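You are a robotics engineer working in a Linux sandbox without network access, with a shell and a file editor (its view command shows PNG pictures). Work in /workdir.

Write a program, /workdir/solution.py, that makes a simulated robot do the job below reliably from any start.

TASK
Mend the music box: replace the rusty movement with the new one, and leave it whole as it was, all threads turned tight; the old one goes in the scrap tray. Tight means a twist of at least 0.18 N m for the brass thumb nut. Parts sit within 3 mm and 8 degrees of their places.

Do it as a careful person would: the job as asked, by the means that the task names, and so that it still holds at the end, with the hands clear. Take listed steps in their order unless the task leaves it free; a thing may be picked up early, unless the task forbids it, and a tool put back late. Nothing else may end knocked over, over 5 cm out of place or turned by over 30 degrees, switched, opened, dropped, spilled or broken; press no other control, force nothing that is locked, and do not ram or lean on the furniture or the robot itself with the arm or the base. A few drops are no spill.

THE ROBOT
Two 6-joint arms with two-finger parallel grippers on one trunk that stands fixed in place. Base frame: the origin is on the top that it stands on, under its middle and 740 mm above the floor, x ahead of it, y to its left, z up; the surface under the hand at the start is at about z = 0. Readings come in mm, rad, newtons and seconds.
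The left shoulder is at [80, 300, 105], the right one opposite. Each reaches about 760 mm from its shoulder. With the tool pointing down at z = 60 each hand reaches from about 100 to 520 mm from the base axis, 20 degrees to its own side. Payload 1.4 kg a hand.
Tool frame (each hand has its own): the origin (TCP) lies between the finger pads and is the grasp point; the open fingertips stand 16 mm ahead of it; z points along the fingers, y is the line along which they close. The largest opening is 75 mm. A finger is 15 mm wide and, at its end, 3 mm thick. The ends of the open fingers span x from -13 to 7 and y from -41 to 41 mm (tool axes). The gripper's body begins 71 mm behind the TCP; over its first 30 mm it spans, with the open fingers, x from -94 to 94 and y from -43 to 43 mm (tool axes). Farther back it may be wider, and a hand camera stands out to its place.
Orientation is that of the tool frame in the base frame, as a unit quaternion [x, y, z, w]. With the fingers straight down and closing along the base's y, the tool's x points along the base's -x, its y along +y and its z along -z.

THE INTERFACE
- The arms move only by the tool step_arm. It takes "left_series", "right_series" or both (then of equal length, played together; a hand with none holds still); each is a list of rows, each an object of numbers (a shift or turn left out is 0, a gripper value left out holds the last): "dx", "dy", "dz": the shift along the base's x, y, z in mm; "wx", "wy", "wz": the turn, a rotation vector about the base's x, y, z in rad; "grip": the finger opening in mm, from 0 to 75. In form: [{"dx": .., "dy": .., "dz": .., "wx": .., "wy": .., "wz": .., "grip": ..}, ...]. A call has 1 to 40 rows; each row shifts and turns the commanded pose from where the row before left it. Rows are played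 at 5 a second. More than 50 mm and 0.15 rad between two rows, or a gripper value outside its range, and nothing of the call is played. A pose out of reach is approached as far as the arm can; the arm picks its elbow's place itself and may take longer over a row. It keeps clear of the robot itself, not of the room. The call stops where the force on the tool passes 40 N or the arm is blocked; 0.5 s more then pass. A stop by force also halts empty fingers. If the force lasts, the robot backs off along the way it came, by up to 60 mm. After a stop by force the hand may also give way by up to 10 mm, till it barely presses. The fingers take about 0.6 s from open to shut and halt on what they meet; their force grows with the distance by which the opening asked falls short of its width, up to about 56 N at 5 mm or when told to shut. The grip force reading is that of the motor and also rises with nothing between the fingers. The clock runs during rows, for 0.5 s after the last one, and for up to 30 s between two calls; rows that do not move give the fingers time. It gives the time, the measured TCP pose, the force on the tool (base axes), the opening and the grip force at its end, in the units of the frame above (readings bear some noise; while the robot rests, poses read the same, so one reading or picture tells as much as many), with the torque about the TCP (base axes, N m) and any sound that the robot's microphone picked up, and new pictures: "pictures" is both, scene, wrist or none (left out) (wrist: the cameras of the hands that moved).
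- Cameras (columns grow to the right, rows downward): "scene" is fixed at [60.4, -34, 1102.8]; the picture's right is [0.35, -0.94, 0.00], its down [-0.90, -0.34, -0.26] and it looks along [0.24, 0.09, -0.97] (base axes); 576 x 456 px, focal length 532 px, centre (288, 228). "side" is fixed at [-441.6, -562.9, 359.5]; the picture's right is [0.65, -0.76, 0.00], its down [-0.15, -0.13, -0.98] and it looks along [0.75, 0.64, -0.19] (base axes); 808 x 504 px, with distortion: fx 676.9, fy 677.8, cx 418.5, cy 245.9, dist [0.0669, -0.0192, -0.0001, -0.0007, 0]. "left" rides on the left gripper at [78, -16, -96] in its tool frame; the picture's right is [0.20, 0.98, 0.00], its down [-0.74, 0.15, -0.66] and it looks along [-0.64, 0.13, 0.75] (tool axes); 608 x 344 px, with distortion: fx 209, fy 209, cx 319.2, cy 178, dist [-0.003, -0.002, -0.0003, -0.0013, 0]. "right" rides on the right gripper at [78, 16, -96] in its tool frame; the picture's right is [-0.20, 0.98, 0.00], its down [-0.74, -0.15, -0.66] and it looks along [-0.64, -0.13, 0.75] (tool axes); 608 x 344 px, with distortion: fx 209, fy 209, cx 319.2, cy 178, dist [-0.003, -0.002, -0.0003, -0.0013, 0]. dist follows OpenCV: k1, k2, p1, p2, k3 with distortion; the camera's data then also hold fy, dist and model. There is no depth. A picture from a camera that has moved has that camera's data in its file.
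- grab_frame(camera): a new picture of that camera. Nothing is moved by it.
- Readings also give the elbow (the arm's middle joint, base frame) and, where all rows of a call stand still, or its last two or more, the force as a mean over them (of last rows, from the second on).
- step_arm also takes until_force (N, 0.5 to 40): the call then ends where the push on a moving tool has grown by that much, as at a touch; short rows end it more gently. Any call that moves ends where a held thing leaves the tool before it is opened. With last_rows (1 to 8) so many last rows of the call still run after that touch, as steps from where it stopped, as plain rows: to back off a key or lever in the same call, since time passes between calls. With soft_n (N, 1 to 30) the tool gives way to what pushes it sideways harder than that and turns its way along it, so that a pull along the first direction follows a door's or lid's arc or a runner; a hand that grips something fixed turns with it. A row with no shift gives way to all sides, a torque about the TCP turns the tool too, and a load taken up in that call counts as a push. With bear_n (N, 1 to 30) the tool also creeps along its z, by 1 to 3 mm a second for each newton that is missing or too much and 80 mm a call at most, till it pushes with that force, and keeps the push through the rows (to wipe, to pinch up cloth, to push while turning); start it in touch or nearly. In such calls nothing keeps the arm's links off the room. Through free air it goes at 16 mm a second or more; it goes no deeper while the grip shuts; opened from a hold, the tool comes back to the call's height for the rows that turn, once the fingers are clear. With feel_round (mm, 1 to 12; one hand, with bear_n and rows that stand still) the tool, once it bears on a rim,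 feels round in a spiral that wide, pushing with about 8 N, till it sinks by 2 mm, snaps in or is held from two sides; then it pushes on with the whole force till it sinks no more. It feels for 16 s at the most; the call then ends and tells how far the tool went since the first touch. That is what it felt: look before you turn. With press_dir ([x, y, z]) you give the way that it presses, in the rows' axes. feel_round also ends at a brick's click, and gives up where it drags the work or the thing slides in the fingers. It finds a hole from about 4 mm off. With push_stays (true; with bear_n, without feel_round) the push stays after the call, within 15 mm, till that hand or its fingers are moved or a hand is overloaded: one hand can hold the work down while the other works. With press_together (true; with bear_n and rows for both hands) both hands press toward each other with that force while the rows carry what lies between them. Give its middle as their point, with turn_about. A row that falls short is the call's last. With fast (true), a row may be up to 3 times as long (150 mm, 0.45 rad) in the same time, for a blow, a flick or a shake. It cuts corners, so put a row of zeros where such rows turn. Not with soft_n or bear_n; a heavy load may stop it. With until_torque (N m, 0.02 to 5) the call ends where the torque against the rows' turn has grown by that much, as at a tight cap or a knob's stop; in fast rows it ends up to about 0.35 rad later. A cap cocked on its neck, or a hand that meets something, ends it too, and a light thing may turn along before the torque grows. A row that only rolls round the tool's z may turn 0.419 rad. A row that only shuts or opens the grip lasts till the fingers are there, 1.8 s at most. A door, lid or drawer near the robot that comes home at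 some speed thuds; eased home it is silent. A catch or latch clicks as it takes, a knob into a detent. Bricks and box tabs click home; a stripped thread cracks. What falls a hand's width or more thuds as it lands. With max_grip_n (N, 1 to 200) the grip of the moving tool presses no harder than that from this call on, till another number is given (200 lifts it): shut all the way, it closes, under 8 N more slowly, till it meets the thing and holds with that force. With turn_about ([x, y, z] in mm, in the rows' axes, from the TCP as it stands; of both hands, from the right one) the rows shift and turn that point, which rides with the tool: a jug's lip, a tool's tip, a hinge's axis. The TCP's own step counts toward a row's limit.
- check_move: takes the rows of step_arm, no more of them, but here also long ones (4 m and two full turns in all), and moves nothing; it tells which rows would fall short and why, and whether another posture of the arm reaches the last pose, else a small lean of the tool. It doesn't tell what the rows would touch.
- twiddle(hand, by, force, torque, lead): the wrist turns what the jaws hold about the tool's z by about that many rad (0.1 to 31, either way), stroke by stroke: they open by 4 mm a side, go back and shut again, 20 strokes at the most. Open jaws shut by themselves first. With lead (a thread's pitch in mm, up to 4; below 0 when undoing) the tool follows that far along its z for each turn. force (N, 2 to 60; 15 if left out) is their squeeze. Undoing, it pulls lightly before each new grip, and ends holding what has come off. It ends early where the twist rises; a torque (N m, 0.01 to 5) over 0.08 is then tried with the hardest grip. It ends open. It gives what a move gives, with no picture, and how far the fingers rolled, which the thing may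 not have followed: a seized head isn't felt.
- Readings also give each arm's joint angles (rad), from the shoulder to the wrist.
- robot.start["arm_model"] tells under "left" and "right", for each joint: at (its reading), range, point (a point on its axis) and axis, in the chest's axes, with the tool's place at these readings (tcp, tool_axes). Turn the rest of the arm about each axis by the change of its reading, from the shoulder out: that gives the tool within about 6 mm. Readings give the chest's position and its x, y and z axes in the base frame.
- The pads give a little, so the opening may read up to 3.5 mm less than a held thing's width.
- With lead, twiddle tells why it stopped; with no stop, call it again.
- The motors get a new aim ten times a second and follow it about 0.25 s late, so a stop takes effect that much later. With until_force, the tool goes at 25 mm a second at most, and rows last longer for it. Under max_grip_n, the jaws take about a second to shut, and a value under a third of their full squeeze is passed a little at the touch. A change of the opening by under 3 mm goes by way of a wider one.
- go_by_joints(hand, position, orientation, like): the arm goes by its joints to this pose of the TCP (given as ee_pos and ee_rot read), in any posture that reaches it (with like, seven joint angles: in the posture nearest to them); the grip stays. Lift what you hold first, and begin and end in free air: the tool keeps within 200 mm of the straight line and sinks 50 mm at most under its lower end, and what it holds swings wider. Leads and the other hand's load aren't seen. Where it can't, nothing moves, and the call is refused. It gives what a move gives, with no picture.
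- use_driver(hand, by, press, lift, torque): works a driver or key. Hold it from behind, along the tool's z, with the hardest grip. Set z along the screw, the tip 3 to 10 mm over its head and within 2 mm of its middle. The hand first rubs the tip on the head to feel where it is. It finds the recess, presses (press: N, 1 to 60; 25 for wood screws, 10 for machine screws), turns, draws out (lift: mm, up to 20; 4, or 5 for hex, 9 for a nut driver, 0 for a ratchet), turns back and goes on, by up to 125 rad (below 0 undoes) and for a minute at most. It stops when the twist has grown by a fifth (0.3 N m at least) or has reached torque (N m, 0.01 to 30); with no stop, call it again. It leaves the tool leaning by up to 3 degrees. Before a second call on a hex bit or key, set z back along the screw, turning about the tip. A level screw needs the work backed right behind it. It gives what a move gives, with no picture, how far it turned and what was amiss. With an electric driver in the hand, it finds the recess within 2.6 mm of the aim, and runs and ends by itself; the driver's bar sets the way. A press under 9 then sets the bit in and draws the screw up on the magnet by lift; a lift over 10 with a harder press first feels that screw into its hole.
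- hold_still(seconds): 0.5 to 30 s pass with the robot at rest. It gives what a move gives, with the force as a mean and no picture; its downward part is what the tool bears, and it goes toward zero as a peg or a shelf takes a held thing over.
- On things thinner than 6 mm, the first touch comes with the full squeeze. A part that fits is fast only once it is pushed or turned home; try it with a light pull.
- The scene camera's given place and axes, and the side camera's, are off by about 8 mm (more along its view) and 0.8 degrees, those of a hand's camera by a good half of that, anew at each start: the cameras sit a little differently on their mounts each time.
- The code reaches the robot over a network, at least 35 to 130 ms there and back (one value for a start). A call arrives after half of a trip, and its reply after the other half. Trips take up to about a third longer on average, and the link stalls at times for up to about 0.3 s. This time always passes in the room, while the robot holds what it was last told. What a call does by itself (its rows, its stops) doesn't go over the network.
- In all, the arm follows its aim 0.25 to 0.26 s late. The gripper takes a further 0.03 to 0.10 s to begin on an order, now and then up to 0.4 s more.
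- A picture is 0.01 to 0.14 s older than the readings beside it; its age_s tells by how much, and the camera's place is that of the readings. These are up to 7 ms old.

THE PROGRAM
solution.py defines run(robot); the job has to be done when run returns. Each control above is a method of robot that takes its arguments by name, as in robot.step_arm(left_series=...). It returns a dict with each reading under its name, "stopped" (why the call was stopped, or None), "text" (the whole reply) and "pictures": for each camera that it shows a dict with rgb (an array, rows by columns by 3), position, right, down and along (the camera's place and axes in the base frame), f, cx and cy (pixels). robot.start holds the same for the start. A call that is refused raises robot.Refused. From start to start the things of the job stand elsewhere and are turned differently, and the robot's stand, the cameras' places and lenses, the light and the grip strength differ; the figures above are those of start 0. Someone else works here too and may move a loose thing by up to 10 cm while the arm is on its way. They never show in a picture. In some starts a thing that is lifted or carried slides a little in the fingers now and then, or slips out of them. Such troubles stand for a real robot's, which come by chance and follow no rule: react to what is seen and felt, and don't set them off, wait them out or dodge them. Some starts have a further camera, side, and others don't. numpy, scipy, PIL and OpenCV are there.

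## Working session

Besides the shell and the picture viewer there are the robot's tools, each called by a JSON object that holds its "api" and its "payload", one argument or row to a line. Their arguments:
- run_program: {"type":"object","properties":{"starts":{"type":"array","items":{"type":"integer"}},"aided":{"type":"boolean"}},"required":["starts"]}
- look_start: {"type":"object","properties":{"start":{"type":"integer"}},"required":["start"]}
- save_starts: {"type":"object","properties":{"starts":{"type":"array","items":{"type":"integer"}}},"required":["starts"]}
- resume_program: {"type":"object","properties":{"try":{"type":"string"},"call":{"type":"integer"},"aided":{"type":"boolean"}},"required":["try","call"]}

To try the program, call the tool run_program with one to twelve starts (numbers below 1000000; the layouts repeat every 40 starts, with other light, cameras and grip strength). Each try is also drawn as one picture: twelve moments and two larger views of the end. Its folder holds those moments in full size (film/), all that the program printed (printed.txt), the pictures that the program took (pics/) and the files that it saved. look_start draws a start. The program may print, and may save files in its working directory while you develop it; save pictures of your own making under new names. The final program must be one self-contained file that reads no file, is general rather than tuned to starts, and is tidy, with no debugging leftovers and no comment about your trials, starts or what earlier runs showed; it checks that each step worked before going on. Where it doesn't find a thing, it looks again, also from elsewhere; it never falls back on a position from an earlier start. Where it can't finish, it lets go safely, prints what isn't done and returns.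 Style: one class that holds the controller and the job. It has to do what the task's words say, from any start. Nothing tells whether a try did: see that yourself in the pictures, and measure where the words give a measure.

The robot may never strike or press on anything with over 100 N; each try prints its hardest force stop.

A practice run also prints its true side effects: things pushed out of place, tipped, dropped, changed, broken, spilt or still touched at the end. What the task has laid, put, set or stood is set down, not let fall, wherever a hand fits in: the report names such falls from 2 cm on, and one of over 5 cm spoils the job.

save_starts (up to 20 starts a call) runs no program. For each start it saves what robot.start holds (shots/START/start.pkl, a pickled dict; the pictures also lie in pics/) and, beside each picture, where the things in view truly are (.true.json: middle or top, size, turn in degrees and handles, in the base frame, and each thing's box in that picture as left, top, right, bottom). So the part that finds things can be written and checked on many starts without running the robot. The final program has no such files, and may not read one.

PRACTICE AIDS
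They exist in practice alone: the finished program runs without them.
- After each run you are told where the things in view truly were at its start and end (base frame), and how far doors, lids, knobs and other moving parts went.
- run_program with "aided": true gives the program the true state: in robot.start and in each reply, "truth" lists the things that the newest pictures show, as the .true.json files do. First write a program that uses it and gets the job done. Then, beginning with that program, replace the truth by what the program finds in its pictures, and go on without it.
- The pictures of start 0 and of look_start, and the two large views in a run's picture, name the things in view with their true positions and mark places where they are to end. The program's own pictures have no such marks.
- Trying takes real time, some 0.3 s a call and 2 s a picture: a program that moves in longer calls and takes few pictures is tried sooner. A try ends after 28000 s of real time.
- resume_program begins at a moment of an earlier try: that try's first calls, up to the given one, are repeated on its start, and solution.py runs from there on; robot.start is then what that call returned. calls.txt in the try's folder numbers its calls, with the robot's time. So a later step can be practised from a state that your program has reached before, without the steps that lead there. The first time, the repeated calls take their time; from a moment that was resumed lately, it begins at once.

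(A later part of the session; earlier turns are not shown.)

```bash
cd /workdir; cat src/d_ctl.py
```

```text
class Mender:
    """Keeps one estimate of the arms' errors and of where everything is, and does the job by it."""

    def __init__(self, robot):
        self.robot = robot
        self.now = robot.start
        self.arms = {hand: arm_of(robot.start, hand) for hand in HANDS}
        self.joints = {hand: self.read_joints(hand) for hand in HANDS}
        self.aim = {hand: self.read_pose(hand) for hand in HANDS}
        self.sag = {hand: np.zeros(6) for hand in HANDS}
        self.drag = {hand: np.array([0.005, 0.007, 0.009, 0.005, 0.004, 0.005]) for hand in HANDS}
        self.state, self.cov = np.zeros(SIZE), np.zeros((SIZE, SIZE))
        self.frames, self.parent = {}, {}
        self.active, self.calibrated, self.unsure = None, set(), {"new movement", "tray"}
        self.spindle = "rusty movement"
        for hand in HANDS:
            self.loosen(hand, [0.035] * 6)
            self.loosen(hand + " play", [PLAY] * 6)
        for camera, picture in robot.start["pictures"].items():
            frame = view_of(picture)["frame"]
            if camera in HANDS:
                self.enter(camera + " camera", camera, inv(self.read_pose(camera)) @ frame, [3, 3, 6] + [0.008] * 3)
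            else:
                self.enter(camera + " camera", None, frame, [8, 8, 15] + [0.014] * 3)

    # ------------------------------------------------------------ the estimate

    def read_pose(self, hand):
        return pose(self.now[hand + "_ee_pos"], Rotation.from_quat(self.now[hand + "_ee_rot"]).as_matrix())

    def read_joints(self, hand):
        read = np.array(self.now[hand + "_joint angles"])[JOINTS]
        finer = joints_for(self.arms[hand], self.read_pose(hand), read)
        return read if finer is None else finer

    def opening(self, hand):
        return float(self.now[hand + "_grip_width"])

    def take(self, reply):
        """Takes over the readings of a reply; what is known of the joints' play fades as they move."""
        self.now = reply
        for hand in HANDS:
            joints, keep = self.read_joints(hand), np.ones(SIZE)
            keep[SLOT[hand + " play"]] = np.exp(-np.abs(joints - self.joints[hand]) / 0.3)
            self.state *= keep
            self.cov = self.cov * np.outer(keep, keep) + np.diag((1 - keep ** 2) * PLAY ** 2)
            self.joints[hand] = joints
        return reply

    def offset(self, hand):
        return self.state[SLOT[hand]] + self.state[SLOT[hand + " play"]]

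    def where(self, name):
        """The true pose of a hand, camera or thing, and its change with the estimate."""
        change = np.zeros((6, SIZE))
        if name is None:
            return np.eye(4), change
        if name in HANDS:
            frame, rates, _ = forward(self.arms[name], self.joints[name] + self.offset(name))
            change[:, SLOT[name]] = change[:, SLOT[name + " play"]] = carried(pose(axes=frame[:3, :3])) @ rates
            return frame, change
        base, change = self.where(self.parent[name])
        change = carried(self.frames[name]) @ change
        change[:, SLOT[name]] += np.eye(6)
        return base @ self.frames[name], change

    def at(self, name):
        return self.where(name)[0]

    def relative(self, name, base):
        (frame, change), (origin, origin_change) = self.where(name), self.where(base)
        frame = inv(origin) @ frame
        return frame, change - carried(frame) @ origin_change

    def root(self, name):
        return name if self.parent.get(name) is None else self.root(self.parent[name])

    def held(self, hand):
        return next((name for name in SHAPES if self.parent.get(name) == hand), None)

    def loosen(self, name, spread):
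        self.cov[SLOT[name], SLOT[name]] += np.diag(np.square(spread))

    def enter(self, name, parent, frame, spread):
        """Puts a thing into the estimate afresh."""
        self.frames[name], self.parent[name] = frame, parent
        self.cov[SLOT[name]] = self.cov[:, SLOT[name]] = 0
        self.loosen(name, spread)

    def attach(self, name, parent, spread):
        """From now on a thing rides on another, where it is now, give or take the spread."""
        self.frames[name], change = self.relative(name, parent)
        self.parent[name] = parent
        self.cov[SLOT[name]] = change @ self.cov
        self.cov[:, SLOT[name]] = self.cov @ change.T
        self.loosen(name, spread)

    def learn(self, name, base, measured, information, pull=0.0):
        """A Kalman step on the measured pose of one thing in the frame of another."""
        total = np.zeros(SIZE)
        for _ in range(2):
            frame, change = self.relative(name, base)
            gain = self.cov @ change.T @ np.linalg.inv(np.eye(6) + information @ change @ self.cov @ change.T)
            step = gain @ (pull + information @ (step_of(inv(frame) @ measured) + change @ total)) - total
            total += step
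            self.state += step
            self.frames = {other: frame @ nudge(step[SLOT[other]]) for other, frame in self.frames.items()}
        self.cov = self.cov - gain @ information @ change @ self.cov
        self.cov = (self.cov + self.cov.T) / 2

    def know(self, name, base, frame, spread):
        self.learn(name, base, frame, np.diag(1 / np.square(spread)))

    # ------------------------------------------------------------ seeing

    def picture(self, camera):
        return view_of(self.robot.grab_frame(camera=camera)["pictures"][camera])

    def robot_shape(self, hands=HANDS):
        solids = []
        for hand in hands:
            frame, _, joints = forward(self.arms[hand], self.joints[hand] + self.offset(hand))
            chain = [self.arms[hand]["foot"], joints[1], joints[2], joints[3], joints[5]]
            solids += [rod(a, b, 42) for a, b in zip(chain, chain[1:])]
            solids.append(moved(frame, block(-110, 20, -70, 70, -140, 0, "mask")))
        return shape(solids)

    def scenery(self, camera, without=()):
        """What a camera should see, as (shape, pose in the camera); the robot comes first."""
        back = inv(self.at(camera + " camera"))
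        if camera in HANDS:
            own = shape(finger_solids(self.opening(camera), "mask")), back @ self.at(camera)
        else:
            own = self.robot_shape(), back
        return [own, (FIXTURES, back)] + [(SHAPES[name], back @ self.at(name))
                                          for name in SHAPES if name in self.frames and name not in without]

    def marks(self, camera, view, name, spacing=3.0, clear=2.0):
        return outline(view, SHAPES[name], self.relative(name, camera + " camera")[0], self.scenery(camera, [name]),
                       spacing, clear)

    def measure(self, camera, view, name):
        """Fits a thing to a picture and learns from it. Gives the fit's merit, or None if the thing isn't in view."""
        guess, change = self.relative(name, camera + " camera")
        cov, others = change @ self.cov @ change.T, self.scenery(camera, [name])
        rough = self.marks(camera, view, name, 2.0 if kind(name) in ROUND else 5.0, 1.0)
        if len(rough["points"]) < 10:
            return None
        if name == "board":
            for rider in [other for other in ("case", "cover") if self.root(other) == name]:
                more = self.marks(camera, view, rider, 5.0, 1.0)
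                more["points"] = apply(self.relative(rider, name)[0], more["points"])
                rough = {key: np.concatenate([rough[key], more[key]], -2) for key in rough}
        fit = refine(view, SHAPES[name], others, guess, cov, align(view, rough, guess, cov)[0])
        if fit and fit[3] > SEEN:
            self.learn(name, camera + " camera", *fit[:3])
        return fit and fit[3]

    def look(self, hand, *names):
        """Measures the box, what is on it or in the hand, and the named things; gives the merits."""
        view = self.picture(hand)
        self.loosen(hand + " play", [PLAY / 2] * 6)
        if self.held(hand):
            self.loosen(self.held(hand), [0.3, 0.3, 0.3, 0.008, 0.008, 0.008])
        names = [name for name in SHAPES if name in self.frames and (self.root(name) in ("board", hand) or name in names)]
        self.view = view
        return {name: self.measure(hand, view, name) or 0.0 for name in names}

    def spot(self, camera, view, name, body, centre, reach, yaws, least):
        """Looks for a thing standing on the table and enters it where it shows best, if it shows well enough."""
        clear = self.scenery(camera, [name, "mat"])
        found = hunt(view, self.at(camera + " camera"), body, [upright((0, 0, 0), yaw) for yaw in yaws],
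                     np.array(centre, float), np.array(reach, float), uncovered(view, clear), self.scenery(camera, [name]))
        if not found or found[0][0] < least:
            return False
        frame = found[0][1]
        rough = name != "mat" and "mat" in self.frames and gap(apply(frame, POINTS[name]), [self.thing("mat")]) < 8
        self.enter(name, None, frame, [300, 300] + ([3, 0.07, 0.07] if rough and name in SEATS else [0.1, 0.002, 0.002]) + [1])
        near = 3 if camera in HANDS else 5
        self.know(name, camera + " camera", inv(self.at(camera + " camera")) @ frame, [near, near, np.inf, np.inf, np.inf, 0.06])
        return True

    def survey(self, views):
        for camera, view in views.items():
            for name, search in SURVEY.items():
                if name not in self.frames:
                    self.spot(camera, view, name, *search, 0.2 if name == "leaflet" else 0.35)
                    if name == "board" and name in self.frames:
                        self.enter("case", "board", CASE, [0.8, 0.8, 0.05, 0.001, 0.001, 0.01])
                        for part in SEATS:
                            if part != "new movement":
                                self.enter(part, *self.seat(part), self.play_of(part))
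        return [name for name in SURVEY if name not in self.frames]

    def calibrate(self, hand):
        """Learns where the hand's camera sits from the fingers' outline, then the arm's errors from views of the box."""
        for opening in (20, 50, 75):
            self.jaws(hand, opening)
            view, body = self.picture(hand), shape(finger_solids(self.opening(hand), "finger"))
            guess, change = self.relative(hand, hand + " camera")
            cov = change @ self.cov @ change.T
            frame = align(view, outline(view, body, guess, spacing=5), guess, cov, tries=3000)[0]
            fit = refine(view, body, (), guess, cov, frame, (4, 3, 2))
            if fit and fit[3] > SEEN:
                self.learn(hand, hand + " camera", *fit[:3])
        good = 0
        for swing, back in ((0, 130), (0.9, 60), (-0.9, 40), (0.4, 100), (-0.4, 100), (0, 200)):
            if good < 3 and self.peek(hand, self.at("board")[:3, 3], swing, back, 170):
                good += self.look(hand)["board"] > SEEN
        if good < 2:
            raise RuntimeError("the %s hand can't make out the box" % hand)
        self.calibrated.add(hand)

    def peek(self, hand, place, swing, back, height):
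        """Brings the hand to where its camera sees a place, from as near as it can. Tells whether it could."""
        for distance in sorted(range(0, 340, 20), key=lambda distance: abs(distance - back)):
            for yaw in bearing(self.arms[hand], place) + swing * np.array([1, 0.5]):
                tool = pointing(place * (1, 1, 0) - toward(yaw) * distance + UP * height, yaw)
                joints = self.reach(hand, tool, 0.3)
                if joints is not None and radius(self.arms[hand], tool[:3, 3]) > 130 and self.room(hand, [joints]) > 20:
                    self.travel(hand, tool, lean=0.3)
                    return True
        return False

    # ------------------------------------------------------------ moving

    def play(self, hand, path, grip=None, rest=0, free=False, **options):
        """Commands a path of joint angles, ahead of it by the joints' sag and drag, which free moves teach."""
        arm, size = self.arms[hand], 3 if options.get("fast") else 1
        way, last, aim, rows = np.zeros(6), self.joints[hand], self.aim[hand], []
        for joints in path:
            way, last = np.clip(way + (joints - last) / 0.003, -1, 1), joints
            ahead = joints + self.sag[hand] + self.drag[hand] * way
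            before, aim = aim, forward(arm, np.clip(ahead, *(arm["range"] + (0.005, -0.005)).T))[0]
            rows += rows_between(before, aim, size)
        rows += [dict(dx=0.0) for _ in range(rest)]
        if grip is not None:
            rows[0]["grip"] = float(grip)
        for n in range(0, len(rows), 40):
            reply = self.take(self.robot.step_arm(**{hand + "_series": rows[n:n + 40]}, **options))
            if reply["stopped"] or "out of reach" in reply["text"]:
                self.aim[hand] = self.read_pose(hand)
                if "until_torque" in options:
                    return False
                raise RuntimeError("a move ended early: %s" % (reply["stopped"] or "out of reach"))
        self.aim[hand] = aim
        if free:
            miss = np.clip(last - self.joints[hand], -0.02, 0.02) * (np.abs(way) > 0.99)
            self.sag[hand] = self.sag[hand] + 0.6 * miss
            self.drag[hand] = np.clip(self.drag[hand] + 0.12 * miss * way, 0.002, 0.03)
        return True

    def jaws(self, hand, opening, force=200):
        """Works the fingers with the command back on the arm, so that the hand doesn't creep meanwhile."""
        before, self.aim[hand] = self.aim[hand], forward(self.arms[hand], self.joints[hand] + self.sag[hand])[0]
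        rows = rows_between(before, self.aim[hand]) + [dict(grip=float(opening))]
        self.take(self.robot.step_arm(**{hand + "_series": rows}, max_grip_n=force))
        return self.opening(hand)

    def reach(self, hand, goal, lean=0.0, margin=0.03):
        """Motor angles for a true tool pose; the fingers may lean outward by so much where the wrist needs it."""
        arm = self.arms[hand]
        axis = toward(bearing(arm, goal[:3, 3]) - np.pi / 2)
        for angle in np.arange(0, lean + 0.01, 0.05):
            tool = pose(goal[:3, 3], turn(axis * angle) @ goal[:3, :3])
            if np.linalg.norm(apply(tool, (-44, 0, -230)) - arm["foot"] - UP * 105) < 560:
                joints = joints_for(arm, tool)
                if joints is not None and slack(arm, joints - self.offset(hand)) > margin:
                    return joints - self.offset(hand)
        return None

    def between(self, hand, a, b, pace=30.0):
        """Joint angles from a to b, one set for each row."""
        shift = forward(self.arms[hand], a)[0] - forward(self.arms[hand], b)[0]
        n = int(max(np.linalg.norm(shift[:3, 3]), np.abs(b - a).max() * 280) / pace) + 1
        return list(np.linspace(a, b, n + 1)[1:])

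    def line(self, hand, a, b, pace, lean=0.0):
        """Joint angles along a straight line between two true poses."""
        shift, swing = b[:3, 3] - a[:3, 3], turn_of(b @ inv(a))
        n = int(max(np.linalg.norm(shift), np.linalg.norm(swing) * 200) / pace) + 1
        path = [self.reach(hand, pose(a[:3, 3] + shift * s, turn(swing * s) @ a[:3, :3]), lean, 0.0)
                for s in np.arange(1, n + 1) / n]
        if any(joints is None for joints in path):
            raise RuntimeError("a straight move is out of reach")
        return path

    def slide(self, hand, *goals, pace=6.0, lean=0.0, **options):
        """Moves straight from one true pose to the next."""
        poses = [self.at(hand), *goals]
        self.play(hand, sum((self.line(hand, a, b, pace, lean) for a, b in zip(poses, goals)), []), rest=1, **options)

    def miss(self, hand, goal):
        """How far the tool is off a pose: sideways, in height, and turned."""
        here = self.at(hand)
        shift = here[:3, 3] - goal[:3, 3]
        return np.hypot(*shift[:2]), shift[2], np.linalg.norm(turn_of(here @ inv(goal)))

    def settle(self, hand, goal, within, tries=4):
        """Brings the tool onto a true pose, each time from the same side, so that friction acts alike."""
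        back = np.array([0.007, -0.013, -0.015, 0.012, 0.008 * HANDS[hand], 0.012])
        for _ in range(tries):
            aside, above, turned_by = self.miss(hand, goal)
            if aside < within and abs(above) < 2 * within and turned_by < within / 60:
                break
            want = self.line(hand, goal, goal, 1, 0.1)[0]
            self.play(hand, [want + back * share for share in (1, 1, 0.6, 0.3, 0.1, 0)], rest=1, free=True)

    def thing(self, name):
        return SHAPES[name], self.at(name)

    def obstacles(self, hand, without=()):
        """All that a hand has to keep clear of."""
        other = next(name for name in HANDS if name != hand)
        feet = shape([moved(pose(arm["foot"]), solid) for arm in self.arms.values()
                      for solid in (block(-35, 35, -35, 35, 0, 130, "mask"), block(-35, 35, -100, 100, 0, 4, "mask"))]
                     + [block(-900, 900, -900, 900, -90, -15, "mask")])
        return [(FIXTURES, np.eye(4)), (feet, np.eye(4)), (self.robot_shape([other]), np.eye(4))] + [
            self.thing(name) for name in SHAPES
            if name in self.frames and self.root(name) not in (hand, *without) and name not in without]

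    def room(self, hand, path, opening=75):
        """The least distance of the hand and its load from anything along a path."""
        points, name = hand_points(opening), self.held(hand)
        if name:
            points = np.vstack([points, apply(self.frames[name], POINTS[name])])
        frames = np.array([forward(self.arms[hand], joints + self.offset(hand))[0] for joints in path])
        return gap(apply(frames, points), self.obstacles(hand))

    def travel(self, hand, goal, grip=None, lean=0.0):
        """Goes up, across and down to a true pose, no higher than is needed to clear everything."""
        here, opening, best = self.at(hand), max(self.opening(hand), grip or 0), None
        if self.reach(hand, goal, lean, 0.0) is None:
            raise RuntimeError("a pose is out of reach")
        for height in np.arange(max(here[2, 3], goal[2, 3]), 280, 12):
            tops = [raised(frame, height - frame[2, 3]) for frame in (here, goal)]
            a, b = (self.reach(hand, top, 0.7, 0.0) for top in tops)
            if a is None or b is None:
                break
            tucked = np.r_[(a[0] + b[0]) / 2, -0.25, 1.75, 1.45, 1.57, (a[5] + b[5]) / 2]
            for cost, across in ((0, self.between(hand, a, b)),
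                                 (3, self.between(hand, a, tucked) + self.between(hand, tucked, b))):
                room = min(self.room(hand, across, opening), 14) - cost - height / 100
                if best is None or room > best[0]:
                    best = (room, tops, across)
            if best[0] > 13.9 - height / 100 - 0.12:
                break
        if best is None:
            raise RuntimeError("there is no way to a pose")
        _, tops, across = best
        up = self.line(hand, here, tops[0], 20, 0.7) if tops[0][2, 3] > here[2, 3] + 1 else []
        down = self.line(hand, tops[1], goal, 15, 0.7) if tops[1][2, 3] > goal[2, 3] + 1 else []
        self.play(hand, up + up[-1:] + across + across[-1:] * bool(down) + down, grip=grip, rest=1, free=True)

    def park(self, hand):
        arm = self.arms[hand]
        self.travel(hand, pointing(arm["foot"] + toward(0.9 * arm["side"]) * 200 + UP * 150, 0.9 * arm["side"]), lean=0.3)

    def use(self, hand):
        """Gives the work to a hand: the other one gets out of its way."""
        if self.active not in (hand, None):
            self.park(self.active)
        self.active = hand
        if hand not in self.calibrated:
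            self.calibrate(hand)
```

```bash
cd /workdir; cat src/e_job.py
```

```text
    # ------------------------------------------------------------ planning

    def seat(self, name):
        parent, frame = SEATS[name][:2]
        return self.spindle if parent == "spindle" else parent, frame

    def play_of(self, name):
        play = SEATS[name][2]
        return [play, play, 0.2, 0.003, 0.003, 0.001 if kind(name) in ROUND else play / 40]

    def goals(self, name, base):
        """The poses that put a part in the tray or in its place on the box."""
        if base == "tray":
            return [self.at("tray") @ upright(UP * 4, n * np.pi / 4) for n in range(8)]
        parent, frame = self.seat(name)
        return [self.at(parent) @ frame @ upright(UP * 0, n * np.pi / 12) for n in range(24 if kind(name) in ROUND else 1)]

    def efforts(self, hand, name, tools, base=None):
        """How awkward each of these tool poses is for taking or leaving a part on a base; infinite if it can't be."""
        arm, known = self.arms[hand], {}
        obstacles, points = self.obstacles(hand, [name, base]), hand_points(GRIPS[kind(name)][1])
        lift = SEATS[name][3][0] + 4 if base == "board" else 25
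        for tool in tools:
            key = (np.round(tool, 2) + 0).tobytes()
            if key not in known:
                known[key], lean = np.inf, np.pi - tilt(tool)
                low = self.reach(hand, tool) if base != "board" or lean < 0.25 else None
                high = None if low is None else self.reach(hand, raised(tool, lift))
                if high is not None:
                    room = gap(apply(np.array([raised(tool, by) for by in (0, lift, 60)]), points), obstacles)
                    if room > 5:
                        known[key] = (0.1 / min(slack(arm, low), slack(arm, high), 0.5) + 12 / min(room, 30) + 3 * lean
                                      + max(190 - radius(arm, tool[:3, 3]), 0) / 25)
            yield known[key]

    def clear_of_body(self, hand, tool):
        """Asks the robot about poses near an arm's foot."""
        arm = self.arms[hand]
        if radius(arm, tool[:3, 3]) > 215:
            return True
        out = bearing(arm, tool[:3, 3])
        way = [self.joints[hand]] + [self.reach(hand, frame, 0.3, 0.0) for frame in (
            pointing(arm["foot"] + toward(out) * 260 + UP * 140, out), raised(tool, 60), pose(-4 * toward(out) - 4 * UP) @ tool)]
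        if any(joints is None for joints in way):
            return False
        path = sum((self.between(hand, a, b, 130) for a, b in zip(way, way[1:])), [])
        poses = [self.aim[hand]] + [forward(arm, joints)[0] for joints in path]
        rows = [rows_between(a, b, 100)[0] for a, b in zip(poses, poses[1:])]
        short = self.robot.check_move(**{hand + "_series": rows}).get(hand + " hand would fall short", "")
        return str(len(rows)) not in short.split("(")[0].replace(",", " ").split()

    def options(self, name, frame, base, goal_base):
        """The ways to take a part at a pose, best first: (effort, hand, grasp). Those that also serve its goal win."""
        yaws = (-np.pi / 2, np.pi / 2) if name == "cover" else np.arange(24) * np.pi / 12
        leans = (0, 0.25, 0.5) if kind(name) == "movement" and base != "board" else (0,)
        grasps = [pointing(GRIPS[kind(name)][0], yaw, lean) for yaw in yaws for lean in leans]
        options = []
        for hand in HANDS:
            here = self.efforts(hand, name, [frame @ grasp for grasp in grasps], base)
            usable = [(cost, grasp) for cost, grasp in zip(here, grasps) if cost < np.inf]
            later = np.zeros(len(usable))
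            if goal_base and usable:
                goals = self.goals(name, goal_base)
                there = self.efforts(hand, name, [goal @ grasp for _, grasp in usable for goal in goals], goal_base)
                later = np.minimum(np.reshape(list(there), (len(usable), -1)).min(1), RELAY)
            change = 0.3 * (hand != self.active)
            options += [(cost + more + change, hand, grasp) for (cost, grasp), more in zip(usable, later)]
        return sorted(options, key=lambda option: option[0])

    def base(self, name):
        """What a thing is on, other than the bare table."""
        if self.root(name) != name:
            return self.root(name)
        under = [other for other in ("tray", "mat") if other in self.frames and other != name]
        return next((other for other in under if gap(apply(self.at(name), POINTS[name]), [self.thing(other)]) < 1), None)

    def choose(self, name, goal_base):
        for _, hand, grasp in self.options(name, self.at(name), self.base(name), goal_base):
            if self.clear_of_body(hand, self.at(name) @ grasp):
                return hand, grasp
        raise RuntimeError("no hand can get at the " + name)

    def free_spot(self, hand, name, goal_base):
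        """A pose on the table for the part in the hand; with a goal, one from which some hand can take it there."""
        arm, here, grasp = self.arms[hand], self.at(name), inv(self.frames[name])
        target = self.goals(name, goal_base)[0][:3, 3] if goal_base else here[:3, 3]
        places = [place for place in grid(np.arange(110, 460, 25), np.arange(-425, 551, 25), [0])
                  if 200 < radius(arm, place) < 440]
        places.sort(key=lambda place: np.linalg.norm(place - here[:3, 3]) + np.linalg.norm(place - target)
                    + 4 * max(abs(radius(arm, place) - 290) - 60, 0))
        things = self.obstacles(hand, ["mat"])
        del things[1]
        mat = [self.thing("mat")] if "mat" in self.frames else []
        best, tried = (np.inf, None), 0
        for place in places:
            if gap(place, things) < 50:
                continue
            frames = [upright(place, heading(here) + n * np.pi / 8) for n in range(16)]
            frames = [frame for frame in frames for points in [apply(frame, POINTS[name])]
                      if gap(points, things) > 32 and gap(points, mat) > 20 and -460 < points[:, 1].min() < 500]
            costs = list(self.efforts(hand, name, [frame @ grasp for frame in frames]))
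            for cost, frame in sorted(zip(costs, frames), key=lambda entry: entry[0])[:4 if goal_base else 1]:
                if cost < best[0] and goal_base:
                    cost += min([option[0] for option in self.options(name, frame, None, goal_base)], default=np.inf)
                cost += tried * 0.05 + 0.1 * abs(wrap(heading(frame) - heading(here)))
                if cost < best[0]:
                    best = cost, frame
            tried += min(costs, default=np.inf) < np.inf
            if tried > 40 or tried > 5 and best[0] < (RELAY if goal_base else 2):
                break
        if best[1] is None:
            raise RuntimeError("there is no free spot for the " + name)
        return best[1]

    # ------------------------------------------------------------ finding loose things

    def yaws(self, name):
        if kind(name) in ROUND:
            return [0.0]
        return np.arange(16) * np.pi / 8 if kind(name) == "movement" else heading(self.at(name)) + np.arange(-1.5, 1.6, 0.15)

    def confirm(self, hand, name):
        """Checks with the hand's camera that a loose thing is where it is taken to be, and finds it anew if not."""
        before = self.at(name)
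        if name in self.unsure:
            self.look(hand)
        elif self.look(hand, name)[name] > SEEN + 0.1:
            return True
        for reach in (25, 130):
            if (self.spot(hand, self.view, name, SHAPES[name], before[:3, 3] * (1, 1, 0), (reach, reach), self.yaws(name), 0.4)
                    and (self.measure(hand, self.view, name) or 0) > SEEN):
                self.unsure.discard(name)
                return np.abs(step_of(inv(before) @ self.at(name)) / [10, 10, 10, 1, 1, 0.25]).max() < 1
        self.search(name, before)
        return False

    def search(self, name, last):
        """Looks for a thing that isn't where it was, with the hands out of the way."""
        self.park(self.active)
        for camera in [camera for camera in ("scene", "side") if camera + " camera" in self.frames]:
            view = self.picture(camera)
            for centre, reach in ((last[:3, 3] * (1, 1, 0), (130, 130)), ((260, 0, 0), (280, 520))):
                if self.spot(camera, view, name, SHAPES[name], centre, reach, self.yaws(name), 0.35):
                    self.unsure.add(name)
                    return
        raise RuntimeError("the %s can't be found" % name)

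    # ------------------------------------------------------------ taking and leaving parts

    def above(self, name):
        """How far the tool has to rise from its grasp of a part for the fingertips to be well over it."""
        return SHAPES[name]["high"][2] - GRIPS[kind(name)][0][2] + TIP + 12

    def approach(self, hand, name, grasp):
        """Brings the open fingers round a part. Tells whether it was still where the grasp was planned."""
        loose = self.root(name) == name
        self.travel(hand, raised(self.at(name) @ grasp, self.above(name) + 15 * loose), GRIPS[kind(name)][1], 0.5)
        if loose and not self.confirm(hand, name):
            return False
        if not loose:
            self.look(hand)
        goal = self.at(name) @ grasp
        self.slide(hand, raised(goal, self.above(name)), goal, lean=0.5, free=True)
        if self.look(hand, name)[name] < SEEN and loose:
            self.slide(hand, raised(goal, self.above(name)), lean=0.5)
            self.unsure.add(name)
            return False
        self.settle(hand, self.at(name) @ grasp, 1.5, 2)
        return True

    def grip(self, hand, name, force=None):
        _, _, usual, width = GRIPS[kind(name)]
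        if abs(self.jaws(hand, 0, force or usual) - width) > 3:
            raise RuntimeError("the fingers didn't close on the " + name)

    def hold(self, hand, name):
        """Takes a gripped part as riding in the hand, midway between the fingers and flat on their pads."""
        self.attach(name, hand, [0.4, 0.4, 0.4, 0.01, 0.01, 0.01])
        frame, point = self.frames[name], GRIPS[kind(name)][0]
        across = frame[1, :3] * ((1, 0, 0) if name == "cover" else (1, 1, 0))
        square = Rotation.align_vectors([(0, 1, 0)], [frame[:3, :3] @ unit(across)])[0].as_matrix()
        self.frames[name] = pose(apply(frame, point) * (1, 0, 1), square @ frame[:3, :3]) @ pose(-np.array(point))

    def take_up(self, name, goal_base):
        self.use(self.choose(name, goal_base)[0])
        hand, grasp = self.choose(name, goal_base)
        self.use(hand)
        if self.approach(hand, name, grasp):
            seated = self.root(name) == "board"
            self.grip(hand, name)
            self.hold(hand, name)
            self.slide(hand, raised(self.at(hand), SEATS[name][3][0] + 5 if seated else 20), lean=0.2)
            self.loosen("case", np.multiply([0.4, 0.4, 0, 0, 0, 0.004], seated))
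            self.check_grip(hand, name)

    def check_grip(self, hand, name):
        """Sees how the part lies in the fingers now."""
        if abs(self.opening(hand) - GRIPS[kind(name)][3]) > 3:
            raise RuntimeError("the %s is not in the fingers" % name)
        if self.look(hand)[name] < SEEN:
            self.loosen(name, [2, 2, 3, 0.08, 0.08, 0.08])
            self.measure(hand, self.view, name)

    def release(self, hand, name, parent):
        self.jaws(hand, min(GRIPS[kind(name)][3] + 14, 75))
        self.attach(name, parent, [0.8, 0.8, 1, 0.03, 0.03, 0.001 if kind(name) in ROUND else 0.03])

    def set_down(self, hand, name, goal):
        """Lowers the part in the hand until it stands, lets go and rises."""
        self.travel(hand, raised(goal, 15) @ inv(self.frames[name]), lean=0.3)
        self.check_grip(hand, name)
        for depth in (6, 10, 14):
            self.slide(hand, raised(goal, -depth) @ inv(self.frames[name]), pace=4)
            if self.at(name)[2, 3] - goal[2, 3] > 3 - depth:
                break
        self.release(hand, name, None)
        self.know(name, None, upright((*self.at(name)[:2, 3], goal[2, 3]), heading(self.at(name))),
                  [np.inf, np.inf, 0.05, 0.002, 0.002, np.inf])
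        self.slide(hand, raised(self.at(hand), self.above(name)), pace=10, lean=0.5)
        if self.look(hand, name)[name] < SEEN:
            self.unsure.add(name)

    def fit(self, hand, name, goal):
        """Lowers the part in the hand into its place on the box and lets go."""
        parent, seat = self.seat(name)
        local = inv(self.at(parent)) @ goal
        mouths, floor = SEATS[name][3], THREAD * (kind(name) == "nut")

        def over(by, shift=(0, 0, 0)):
            return pose(shift) @ raised(self.at(parent) @ local, by) @ inv(self.frames[name])

        def height():
            return (inv(local) @ self.relative(name, parent)[0])[2, 3]

        self.travel(hand, over(mouths[0] + 14), lean=0.4)
        self.check_grip(hand, name)
        for mouth in mouths:
            self.slide(hand, over(max(height() - 3, mouth + 5)), over(mouth + 5), lean=0.2, free=True)
            self.check_grip(hand, name)
            for shift in PROBES:
                self.settle(hand, over(mouth + 3.5, shift), 0.6)
                if not any(shift):
                    self.look(hand)
                    self.settle(hand, over(mouth + 3.5), 0.6)
                self.slide(hand, over(mouth - 8, shift), pace=2)
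                if height() < mouth - 3.5:
                    break
                self.slide(hand, over(mouth + 5, shift), lean=0.2)
            else:
                raise RuntimeError("the %s doesn't go in" % name)
        for depth in (4, 8):
            self.slide(hand, raised(self.at(hand), floor - depth - height()), pace=4)
            if height() < floor + 1:
                break
        self.release(hand, name, parent)
        self.slide(hand, raised(self.at(hand), self.above(name)), pace=8, lean=0.5)
        self.loosen("case", [0.4, 0.4, 0, 0, 0, 0.004])
        self.look(hand)
        off = step_of(inv(raised(local, floor)) @ self.frames[name])
        if np.linalg.norm(off[:3]) > 3 or np.linalg.norm(off[3:5]) > 0.07:
            raise RuntimeError("the %s is %.0f mm and %.0f degrees off" % (name, np.linalg.norm(off[:3]), np.degrees(np.linalg.norm(off[3:5]))))
        self.know(name, parent, raised(local, floor), self.play_of(name)[:5] + [np.inf])

    def deliver(self, hand, name, base):
        """Takes the part in the hand to the tray or the box, or failing that nearer to it. Tells whether it got there."""
        goals = self.goals(name, base) if base else []
        costs = list(self.efforts(hand, name, [goal @ inv(self.frames[name]) for goal in goals], base))
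        if min(costs, default=np.inf) > RELAY:
            self.set_down(hand, name, self.free_spot(hand, name, base))
            return base is None
        goal = goals[np.argmin([cost + 0.1 * abs(wrap(heading(goal) - heading(self.at(name))))
                                for cost, goal in zip(costs, goals)])]
        if base == "board":
            self.fit(hand, name, goal)
            return True
        local = inv(self.at("tray")) @ goal
        self.travel(hand, raised(goal, 40) @ inv(self.frames[name]), lean=0.4)
        if not self.confirm(hand, "tray"):
            return False
        self.set_down(hand, name, self.at("tray") @ local)
        return True

    def bring(self, name, base=None):
        """Brings a part to the box, the tray or a free spot on the table, whatever goes wrong on the way."""
        for _ in range(12):
            try:
                if self.root(name) not in HANDS:
                    self.take_up(name, base)
                elif self.deliver(self.root(name), name, base):
                    return
            except RuntimeError as setback:
                print("Trying again:", setback)
                self.recover(name)
        raise RuntimeError("the %s couldn't be moved" % name)

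    def recover(self, name):
        hand = self.active
        if self.root(name) == hand and abs(self.opening(hand) - GRIPS[kind(name)][3]) > 3:
            self.attach(name, None, [1] * 6)
            self.unsure.add(name)
            self.search(name, self.at(name))
        elif self.root(name) != hand:
            self.jaws(hand, GRIPS[kind(name)][1])
            self.slide(hand, raised(self.at(hand), 25), lean=0.5)

    # ------------------------------------------------------------ the thumb nuts

    def swing(self, name):
        """The hand that can roll farthest round a nut, and the lowest and highest yaw of that roll."""
        place, best = apply(self.at(name), GRIPS["nut"][0]), (-np.inf, None, 0, 0)
        for hand, arm in self.arms.items():
            yaws = bearing(arm, place) + np.arange(-1.8, 1.81, 0.15)
            costs = list(self.efforts(hand, name, [pointing(place, yaw) for yaw in yaws], "board"))
            for low in range(len(yaws)):
                for high in range(low + 5, len(yaws)):
                    worth = yaws[high] - yaws[low] - 0.3 * max(costs[low:high + 1]) - 0.1 * (hand != self.active)
                    best = max(best, (worth, hand, yaws[low], yaws[high]), key=lambda entry: entry[0])
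        if best[1] is None:
            raise RuntimeError("no hand can turn the " + name)
        return best[1:]

    def come_to(self, name, end):
        """Brings a hand round a nut at one end of its roll: 0 for the lowest yaw, 1 for the highest."""
        self.use(self.swing(name)[0])
        hand, *ends = self.swing(name)
        self.use(hand)
        self.approach(hand, name, inv(self.at(name)) @ pointing(apply(self.at(name), GRIPS["nut"][0]), ends[end]))
        return hand, *ends

    def roll(self, hand, name, start, end, lift=0.0, gripped=True, **options):
        """Rolls the hand round a nut from one yaw to another; a gripped nut follows its thread."""
        place, rise = apply(self.at(name), GRIPS["nut"][0]), gripped * (end - start) / (2 * np.pi) * PITCH
        n = int(abs(end - start) / 0.3) + 1
        path = [self.reach(hand, pointing(place + UP * (rise + lift) * share, start + (end - start) * share), 0.1, 0.0)
                for share in np.arange(1, n + 1) / n]
        if any(joints is None for joints in path):
            raise RuntimeError("the roll round the %s is out of reach" % name)
        whole = self.play(hand, path, fast=n > 1, free=not gripped, **options)
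        self.frames[name] = raised(self.frames[name], rise * whole)
        return whole

    def unscrew(self, name):
        """Turns a nut off its stud and lifts it."""
        hand, low, high = self.come_to(name, 0)
        left = (THREAD - self.frames[name][2, 3] + self.seat(name)[1][2, 3] - 0.2) / PITCH * 2 * np.pi + 1.5
        strokes = int(left / (high - low)) + 1
        high = low + left / strokes
        for stroke in range(strokes + 4):
            self.grip(hand, name, 200 if stroke == 0 else None)
            self.roll(hand, name, low, high, 1.0 if stroke < strokes - 1 else 2.5)
            if stroke >= strokes - 1 and self.comes_off(hand, name):
                return
            self.jaws(hand, 36)
            self.roll(hand, name, high, low, gripped=False, rest=1)
        raise RuntimeError("the %s doesn't come off" % name)

    def comes_off(self, hand, name):
        """Lifts a gripped nut a little, and all the way if the case doesn't come along."""
        start, (_, seat) = self.at(hand), self.seat(name)
        self.hold(hand, name)
        self.slide(hand, raised(start, 9), pace=4)
        self.loosen(name, [0.5, 0.5, 1.5, 0.01, 0.01, 0])
        self.loosen("case", [0.6, 0.6, 2, 0.03, 0.03, 0.006])
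        self.look(hand)
        caught = (self.frames["case"] @ seat)[2, 3] > (CASE @ seat)[2, 3] + 3.5
        self.loosen("case", [0.5, 0.5, 5 * caught, 0.1 * caught, 0.1 * caught, 0])
        self.know("case", "board", CASE, [1, 1, 0.05, 0.001, 0.001, 0.02])
        self.slide(hand, start if caught else raised(start, 20))
        if caught:
            self.enter(name, "case", raised(seat, THREAD - 0.5), self.play_of(name))
        return not caught

    def tighten(self, name):
        """Runs a nut down its stud with a light grip, then tightens it by small steps with the hardest."""
        hand, low, high = self.come_to(name, 1)
        running, seat = [], self.seat(name)[1]
        for _ in range(int((TURNS + 2) * 2 * np.pi / (high - low)) + 1):
            self.grip(hand, name)
            free = self.roll(hand, name, high, low, until_torque=0.15)
            running += [self.now[hand + "_wrist_torque"][2]] * free
            self.jaws(hand, 36)
            self.frames[name][2, 3] = max(self.frames[name][2, 3], seat[2, 3])
            self.roll(hand, name, low + (heading(self.at(hand)) + np.pi - low + 0.5) % (2 * np.pi) - 0.5, high,
                      gripped=False, rest=1)
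            if not free:
                break
        self.settle(hand, pointing(apply(self.at(name), GRIPS["nut"][0]), high), 1.0, 2)
        self.grip(hand, name, 200)
        twist, idle = 0.0, np.median(running or [0.1])
        for yaw in np.arange(high, max(low, high - 2.0), -0.08):
            self.roll(hand, name, yaw, yaw - 0.08, rest=2)
            twist = max(twist, self.now[hand + "_wrist_torque"][2] - idle)
            if twist > TIGHT:
                break
        self.jaws(hand, 40)
        self.slide(hand, raised(self.at(hand), self.above(name)), pace=8)
        self.loosen("case", [0.6, 0.6, 0, 0, 0, 0.006])
        self.loosen(name, [0, 0, 1.5, 0, 0, 0])
        self.look(hand)
        if twist < 0.22 or self.frames[name][2, 3] > seat[2, 3] + 2:
            raise RuntimeError("the %s isn't tight" % name)

    # ------------------------------------------------------------ the job

    def prepare(self):
        missing = self.survey({camera: view_of(picture) for camera, picture in self.robot.start["pictures"].items()
                               if camera == "scene"})
        for hand in HANDS:
            self.park(hand)
        if missing:
            missing = self.survey({camera: self.picture(camera) for camera in ("scene", "side") if camera + " camera" in self.frames})
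        if set(missing) - {"mat", "leaflet"}:
            raise RuntimeError("not found: " + ", ".join(missing))

    def take_nut_off(self, name):
        self.unscrew(name)
        self.bring(name)

    def renew(self):
        self.bring("new movement", "board")
        self.spindle = "new movement"

    def steps(self):
        nuts = ["left nut", "right nut"]
        return ([("find the things", self.prepare)]
                + [("take off the " + name, lambda name=name: self.bring(name)) for name in ("cone", "dish")]
                + [("take off the " + name, lambda name=name: self.take_nut_off(name)) for name in nuts]
                + [("take off the cover", lambda: self.bring("cover")),
                   ("scrap the rusty movement", lambda: self.bring("rusty movement", "tray")),
                   ("fit the new movement", self.renew),
                   ("fit the cover", lambda: self.bring("cover", "board"))]
                + [step for name in nuts[::-1] for step in (("fit the " + name, lambda name=name: self.bring(name, "board")),
                                                            ("tighten the " + name, lambda name=name: self.tighten(name)))]
                + [("fit the " + name, lambda name=name: self.bring(name, "board")) for name in ("dish", "cone")]
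                + [("clear the hands", lambda: self.park(self.active))])
```

```bash
cd /workdir; cat dev/build.sh; echo ------; cat dev/wrap.py; echo ------; cat dev/harness.py; echo ------; cat dev/dry.py; echo ------; cat dev/off2.py; echo -----; cat dev/tr.sh; ls runs; ls runs/* | head -50
```

```text
#!/bin/bash
# usage: build.sh "args of develop"
cd /workdir; (cat src/[a-e]_*.py dev/harness.py dev/wrap.py; echo "def run(robot): develop(robot,$1)") > solution.py; python3 -m py_compile solution.py
------

def _wrap(name,after):
    f=getattr(Mender,name)
    def g(self,*a,**k):
        r=f(self,*a,**k); after(self,r,*a,**k); return r
    setattr(Mender,name,g)
TN={'case':'music box case','cover':'pale wooden cover','dish':'silver ring dish','cone':'pink ring cone','tray':'scrap tray','mat':'blue parts mat'}
def _short(n): return n.replace(' movement','').replace('left ','L').replace('right ','R')
def _look(m,r,hand,*names):
    R=m.robot; b=inv(m.at('board')); hn=m.held(hand)
    R.say('look',' '.join('%s %.2f'%(_short(n),q) for n,q in r.items() if q),'| tool',apply(b,m.at(hand)[:3,3]).round(1),*( ['held',apply(b,m.at(hn)[:3,3]).round(1),'in hand',m.frames[hn][:3,3].round(1),'tilt %.1f'%np.degrees(tilt(m.at(hn)))] if hn else []))
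    T=R.truth; c=[t for t in T if t['name']==TN['case']]
    want=[n for n in ([hn] if hn else [])+list(names)]
    for n in want:
        R.say('truth',_short(n),[(t['centre'],t['yaw'],t.get('tilt'),t['foot_top_z'][0]) for t in T if t['name']==TN.get(n,'brass thumb nut' if 'nut' in n else n)],'est',m.at(n)[:3,3].round(1),'%.0f'%np.degrees(heading(m.at(n))),'board',m.at('board')[:2,3].round(1))
    R.snap(m,'look')
_wrap('look',_look)
_wrap('settle',lambda m,r,h,goal,*a,**k: m.robot.say('settled',np.array(m.miss(h,goal))*[1,1,57]))
_wrap('spot',lambda m,r,cam,view,name,*a: m.robot.say('spot',cam,name,r,*([m.at(name)[:3,3].round(),'%.0f'%np.degrees(heading(m.at(name)))] if r else [])))
_wrap('choose',lambda m,r,name,gb: m.robot.say('choose',name,r[0],'yaw %.2f'%wrap(heading(m.at(name)@r[1])+np.pi),'lean %.2f'%(np.pi-tilt(r[1]))))
_wrap('free_spot',lambda m,r,*a: m.robot.say('free spot',r[:3,3],'%.2f'%heading(r)))
_wrap('swing',lambda m,r,*a: m.robot.say('swing',r))
_wrap('calibrate',lambda m,r,h: m.robot.say('calibrated',np.degrees(m.state[SLOT[h]]),m.at('board')[:2,3]))
_wrap('recover',lambda m,r,n: m.robot.say('RECOVERED',n))
def develop(robot,resume=None,stop=None):
    first=0; t0=time.time()
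    if resume:
        n,tag,d=[s for s in read_snaps(resume[0]) if s[0]==resume[1] and s[1].startswith('step')][-1]; robot=Rec(robot,n0=n); m=revive(d,robot); first=int(tag.split()[1])
    else: robot=Rec(robot); m=Mender(robot)
    for i,(label,step) in enumerate(m.steps()):
        if i<first: continue
        if i==stop: break
        robot.say('STEP',i,label,'call',robot.n,'t',m.now['t'],'real %.0f cpu %.0f'%(time.time()-t0,time.process_time())); robot.snap(m,'step %d'%i)
        try: step()
        except Exception: robot.say('FAILED',traceback.format_exc()); print('FAILED',label); return
    robot.say('DONE',m.now['t'],'real %.0f cpu %.0f'%(time.time()-t0,time.process_time())); robot.snap(m,'step %d'%i)
------


import pickle, time, glob, os, traceback
np.set_printoptions(precision=2, suppress=True, linewidth=220)
class Rec:
    """Development only: logs every call, and replays the first calls of an earlier try."""
    def __init__(s, robot, replay=None, upto=10**9, folder='.', n0=0):
        s._r=robot; s.truth=[]; s.n=n0; s.calls=[]; s.m=None; s.snaps=open(folder+'/snaps.pkl','wb'); s.old=[]; s.upto=upto; s.folder=folder
        s.Refused=getattr(robot,'Refused',KeyError); s.f=open(folder+'/trace.txt','w'); s.t0=time.time(); s.out=open(folder+'/calls.pkl','wb')
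        if replay: s.old=read_calls(replay); s.start=s.old[0][2]
        else: s.start=robot.start
        s._keep('start',{},s.start)
    def _keep(s,name,kw,res):
        r=res
        if isinstance(res,dict) and res.get('pictures'):
            r=dict(res,pictures={c:dict(p,rgb=cv2.imencode('.png',np.asarray(p['rgb']),[cv2.IMWRITE_PNG_COMPRESSION,1])[1]) for c,p in res['pictures'].items()})
        if s._r is not None: pickle.dump((name,dict(kw,_n=s.n),r),s.out); s.out.flush()
    def snap(s,m,tag=''):
        d={k:v for k,v in m.__dict__.items() if k not in('robot','view')}; d['now']={k:v for k,v in d['now'].items() if k not in('pictures',)}
        pickle.dump((s.n,tag,d),s.snaps); s.snaps.flush()
    def say(s,*a): print('   ',*a,file=s.f,flush=True)
    def __getattr__(s,name):
        def call(**kw):
            s.n+=1
            if s.n<len(s.old) and s.n<=s.upto:
                nm,k0,res=s.old[s.n]
                if nm!=name: s.say('REPLAY MISMATCH',s.n,nm,name); raise SystemExit('replay mismatch at %d %s %s'%(s.n,nm,name))
            elif s._r is None: raise SystemExit('end of replay')
            else:
                try: res=getattr(s._r,name)(**kw)
                except s.Refused as e: res={'refused':str(e),'text':'REFUSED '+str(e)}
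            s._keep(name,kw,res); s.truth=res.get('truth') or s.truth
            h='left' if 'left_series' in kw or kw.get('hand')=='left' or kw.get('camera')=='left' else 'right'
            k={a:(len(b) if a.endswith('series') else b) for a,b in kw.items()}
            extra=[l for l in res['text'].split('\n') if not l.startswith(('left_','right_','t:','chest')) and 'joints allow' not in l]
            if name!='grab_frame' and h+'_ee_pos' in res: print(s.n,name,k,'t',res['t'],res[h+'_ee_pos'],'F',res[h+'_ft_force'],'T',res[h+'_wrist_torque'],'g',res[h+'_grip_width'],res[h+'_grip_force'],res.get('stopped') or '',*extra,file=s.f,flush=True)
            else: print(s.n,name,k,*([] if name=='grab_frame' else extra),file=s.f,flush=True)
            if 'refused' in res: raise s.Refused(res['refused'])
            return res
        return call
def read_calls(run):
    out=[]
    with open(glob.glob('/workdir/runs/%s*/calls.pkl'%run)[0],'rb') as f:
        while True:
            try: name,kw,r=pickle.load(f)
            except EOFError: break
            if isinstance(r,dict):
                for p in (r.get('pictures') or {}).values(): p['rgb']=cv2.imdecode(p['rgb'],1)
            out.append((name,kw,r))
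    return out
def read_snaps(run):
    out=[]
    with open(glob.glob('/workdir/runs/%s*/snaps.pkl'%run)[0],'rb') as f:
        while True:
            try: out.append(pickle.load(f))
            except EOFError: return out
def revive(d,robot=None):
    m=Mender.__new__(Mender)
    m.__dict__.update(d); m.robot=robot
    return m
def calls_by_n(run):
    return {kw.get('_n',i):(name,kw,r) for i,(name,kw,r) in enumerate(read_calls(run))}
------
exec(open('/workdir/dev/off2.py').read())
class Fake:
    def __init__(s,st):
        s.start=st; s.now={k:v for k,v in st.items() if k not in('pictures','arm_model')}; s.arms={h:arm_of(st,h) for h in HANDS}
        s.q={h:np.array(st[h+'_joint angles'])[JOINTS] for h in HANDS}; s.cmd={h:pose(st[h+'_ee_pos'],Rotation.from_quat(st[h+'_ee_rot']).as_matrix()) for h in HANDS}; s.log=[]; s.worst=(99,)
    def step_arm(s,**k):
        h='left' if 'left_series' in k else 'right'; path=[]
        for r in k[h+'_series']:
            c=s.cmd[h]; s.cmd[h]=pose(c[:3,3]+[r.get(a,0) for a in('dx','dy','dz')],turn([r.get(a,0) for a in('wx','wy','wz')])@c[:3,:3])
            s.q[h]=joints_for(s.arms[h],s.cmd[h],s.q[h]); path.append(s.q[h]); assert slack(s.arms[h],s.q[h])>-0.01
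            if 'grip' in r: s.now[h+'_grip_width']=r['grip']
        m=s.m
        if s.watch:
            room=m.room(h,path,s.now[h+'_grip_width'])
            if room<s.worst[0]: s.worst=(int(room),s.label)
        f=s.cmd[h]; q=np.zeros(7); q[JOINTS]=s.q[h]
        s.now=dict(s.now,**{h+'_ee_pos':f[:3,3],h+'_ee_rot':Rotation.from_matrix(f[:3,:3]).as_quat(),h+'_joint angles':q,'stopped':None,'text':'','t':s.now['t']+0.6+0.2*len(path),h+'_wrist_torque':[0,0,0.5]})
        return s.now
    def check_move(s,**k): return {}
class Dry(Mender):
    def look(s,h,*n): return {k:1.0 for k in SHAPES}
    def play(s,h,path,grip=None,rest=0,free=False,**k): return Mender.play(s,h,path,grip,rest,False,**k)
    def confirm(s,h,n): return True
    def calibrate(s,h):
        ok=[s.peek(h,s.at('board')[:3,3],sw,b,170) for sw,b in((0,130),(0.9,60),(-0.9,40))]; assert all(ok),ok; s.calibrated.add(h)
    def grip(s,h,n,f=None): s.robot.now[h+'_grip_width']=GRIPS[kind(n)][3]; s.now=s.robot.now; s.robot.log.append(h[0].upper()) if s.robot.log[-1:]!=[h[0].upper()] else 0
    def travel(s,h,goal,grip=None,lean=0.0):
        s.robot.watch=True; Mender.travel(s,h,goal,grip,lean); s.robot.watch=False
    def release(s,h,n,p):
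        Mender.release(s,h,n,p)
        if p: s.frames[n][2,3]=s.seat(n)[1][2,3]+THREAD*(kind(n)=='nut')
        else: s.robot.log.append('%s(%d,%d)'%(n.split()[0][:3],*s.at(n)[:2,3]))
    def know(s,n,b,f,sp):
        if b is None: s.frames[n]=f
    def tighten(s,n):
        h,lo,hi=s.come_to(n,1); s.roll(h,n,hi,lo); s.frames[n]=s.seat(n)[1]; s.slide(h,raised(s.at(h),22)); s.robot.log.append('%s%.1f'%(h[0],hi-lo))
    def choose(s,n,gb):
        h,g=Mender.choose(s,n,gb); r=radius(s.arms[h],(s.at(n)@g)[:3,3]); l=np.pi-tilt(s.at(n)@g)
        if n=='new movement' and (r<190 or l>0.2): s.robot.log.append('[r%d l%.1f]'%(r,l))
        return h,g
    def prepare(s):
        T=s.T; P=lambda t,dy=0,z=0: upright(t['centre'][:2]+[z],np.radians(t['yaw']+dy))
        s.enter('board',None,P(T['music box case'],90),[0]*6); s.enter('case','board',CASE,[0]*6)
        for p in SEATS:
            if p!='new movement': s.enter(p,*s.seat(p),[0]*6)
        for n,t,dy in(('tray','scrap tray',0),('mat','blue parts mat',0),('leaflet','leaflet',90),('new movement','new movement',0)): s.enter(n,None,P(T[t],dy,T[t]['foot_top_z'][0]),[0]*6)
        for h in HANDS: s.park(h); s.drag[h]*=0
for n in map(int,sys.argv[1:]):
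    t0=time.time(); r=Fake(start_of(n)); m=r.m=Dry(r); m.T=truth_of(n); r.watch=False
    for h in HANDS: m.drag[h]*=0
    try:
        for r.label,step in m.steps(): step()
    except Exception as e: print(n,'FAIL',r.label,repr(e)); traceback.print_exc() if not isinstance(e,RuntimeError) else 0
    print(n,'t%d cpu%d'%(r.now['t'],time.time()-t0),r.worst,' '.join(r.log),flush=True)
------
import sys, os, json, pickle, glob, time; sys.path.insert(0,'/workdir/dev')
for f in sorted(glob.glob('/workdir/src/[a-c]_*.py')): exec(compile(open(f).read(),f,'exec'))
open('/tmp/cls.py','w').write(open('/workdir/src/d_ctl.py').read()+open('/workdir/src/e_job.py').read())
for f in ('/tmp/cls.py','/workdir/dev/harness.py'): exec(compile(open(f).read(),f,'exec'))
from util import tile, zoom
def label(im,t,y=20): cv2.putText(im,str(t),(5,y),0,0.6,(0,255,0),2); return im
def start_of(s): return pickle.load(open(f'/workdir/shots/{s}/start.pkl','rb'))
def truth_of(s):
    T={}
    for f in glob.glob(f'/workdir/shots/{s}/pics/*.true.json'):
        for t in json.load(open(f))['things']: T[t['name']]=t
    return T
def draw(view,things,others=(),k=2,im=None,clear=1.0):
    if im is None: im=cv2.resize(np.clip(view['rgb'],0,255).astype(np.uint8),None,fx=k,fy=k,interpolation=cv2.INTER_CUBIC)
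    for i,(b,f) in enumerate(things):
        m=outline(view,b,f,list(things[:i])+list(things[i+1:])+list(others),2.5,clear)
        for u in pixels(view,apply(f,m['points'])): cv2.circle(im,tuple(((u+0.5)*k-0.5).round().astype(int)),1 if k>2 else 0,(0,255,0),-1)
    return im
-----
#!/bin/bash
cat /workdir/runs/$1*/trace.txt | cut -c1-330 | grep -v "grab_frame" | sed "s/step_arm //; s/'left_series': /L/; s/'right_series': /R/; s/sag.*//; s/brass thumb //g; s/merit 0.00 moved.*tool in/ in/" | awk '/^ /{sub(/^ +/," | "); printf "%s",$0; next}{printf "\n%s",$0}'; echo
003_start1
004_start19
004_start2
004_start38
004_start7
005_start38
006_start38
007_start38
008_start38
009_start38
010_start38
011_start38
012_start38
013_start38
runs/003_start1:
calls.txt
film
film.png
log.pkl
pics
printed.txt
solution.py

runs/004_start19:
calls.txt
film
film.png
log.pkl
pics
printed.txt
solution.py

runs/004_start2:
calls.txt
film
film.png
log.pkl
pics
printed.txt
solution.py

runs/004_start38:
calls.txt
film
film.png
log.pkl
pics
printed.txt
solution.py

runs/004_start7:
calls.txt
film
film.png
log.pkl
pics
printed.txt
solution.py

runs/005_start38:
calls.pkl
calls.txt
film
film.png
```

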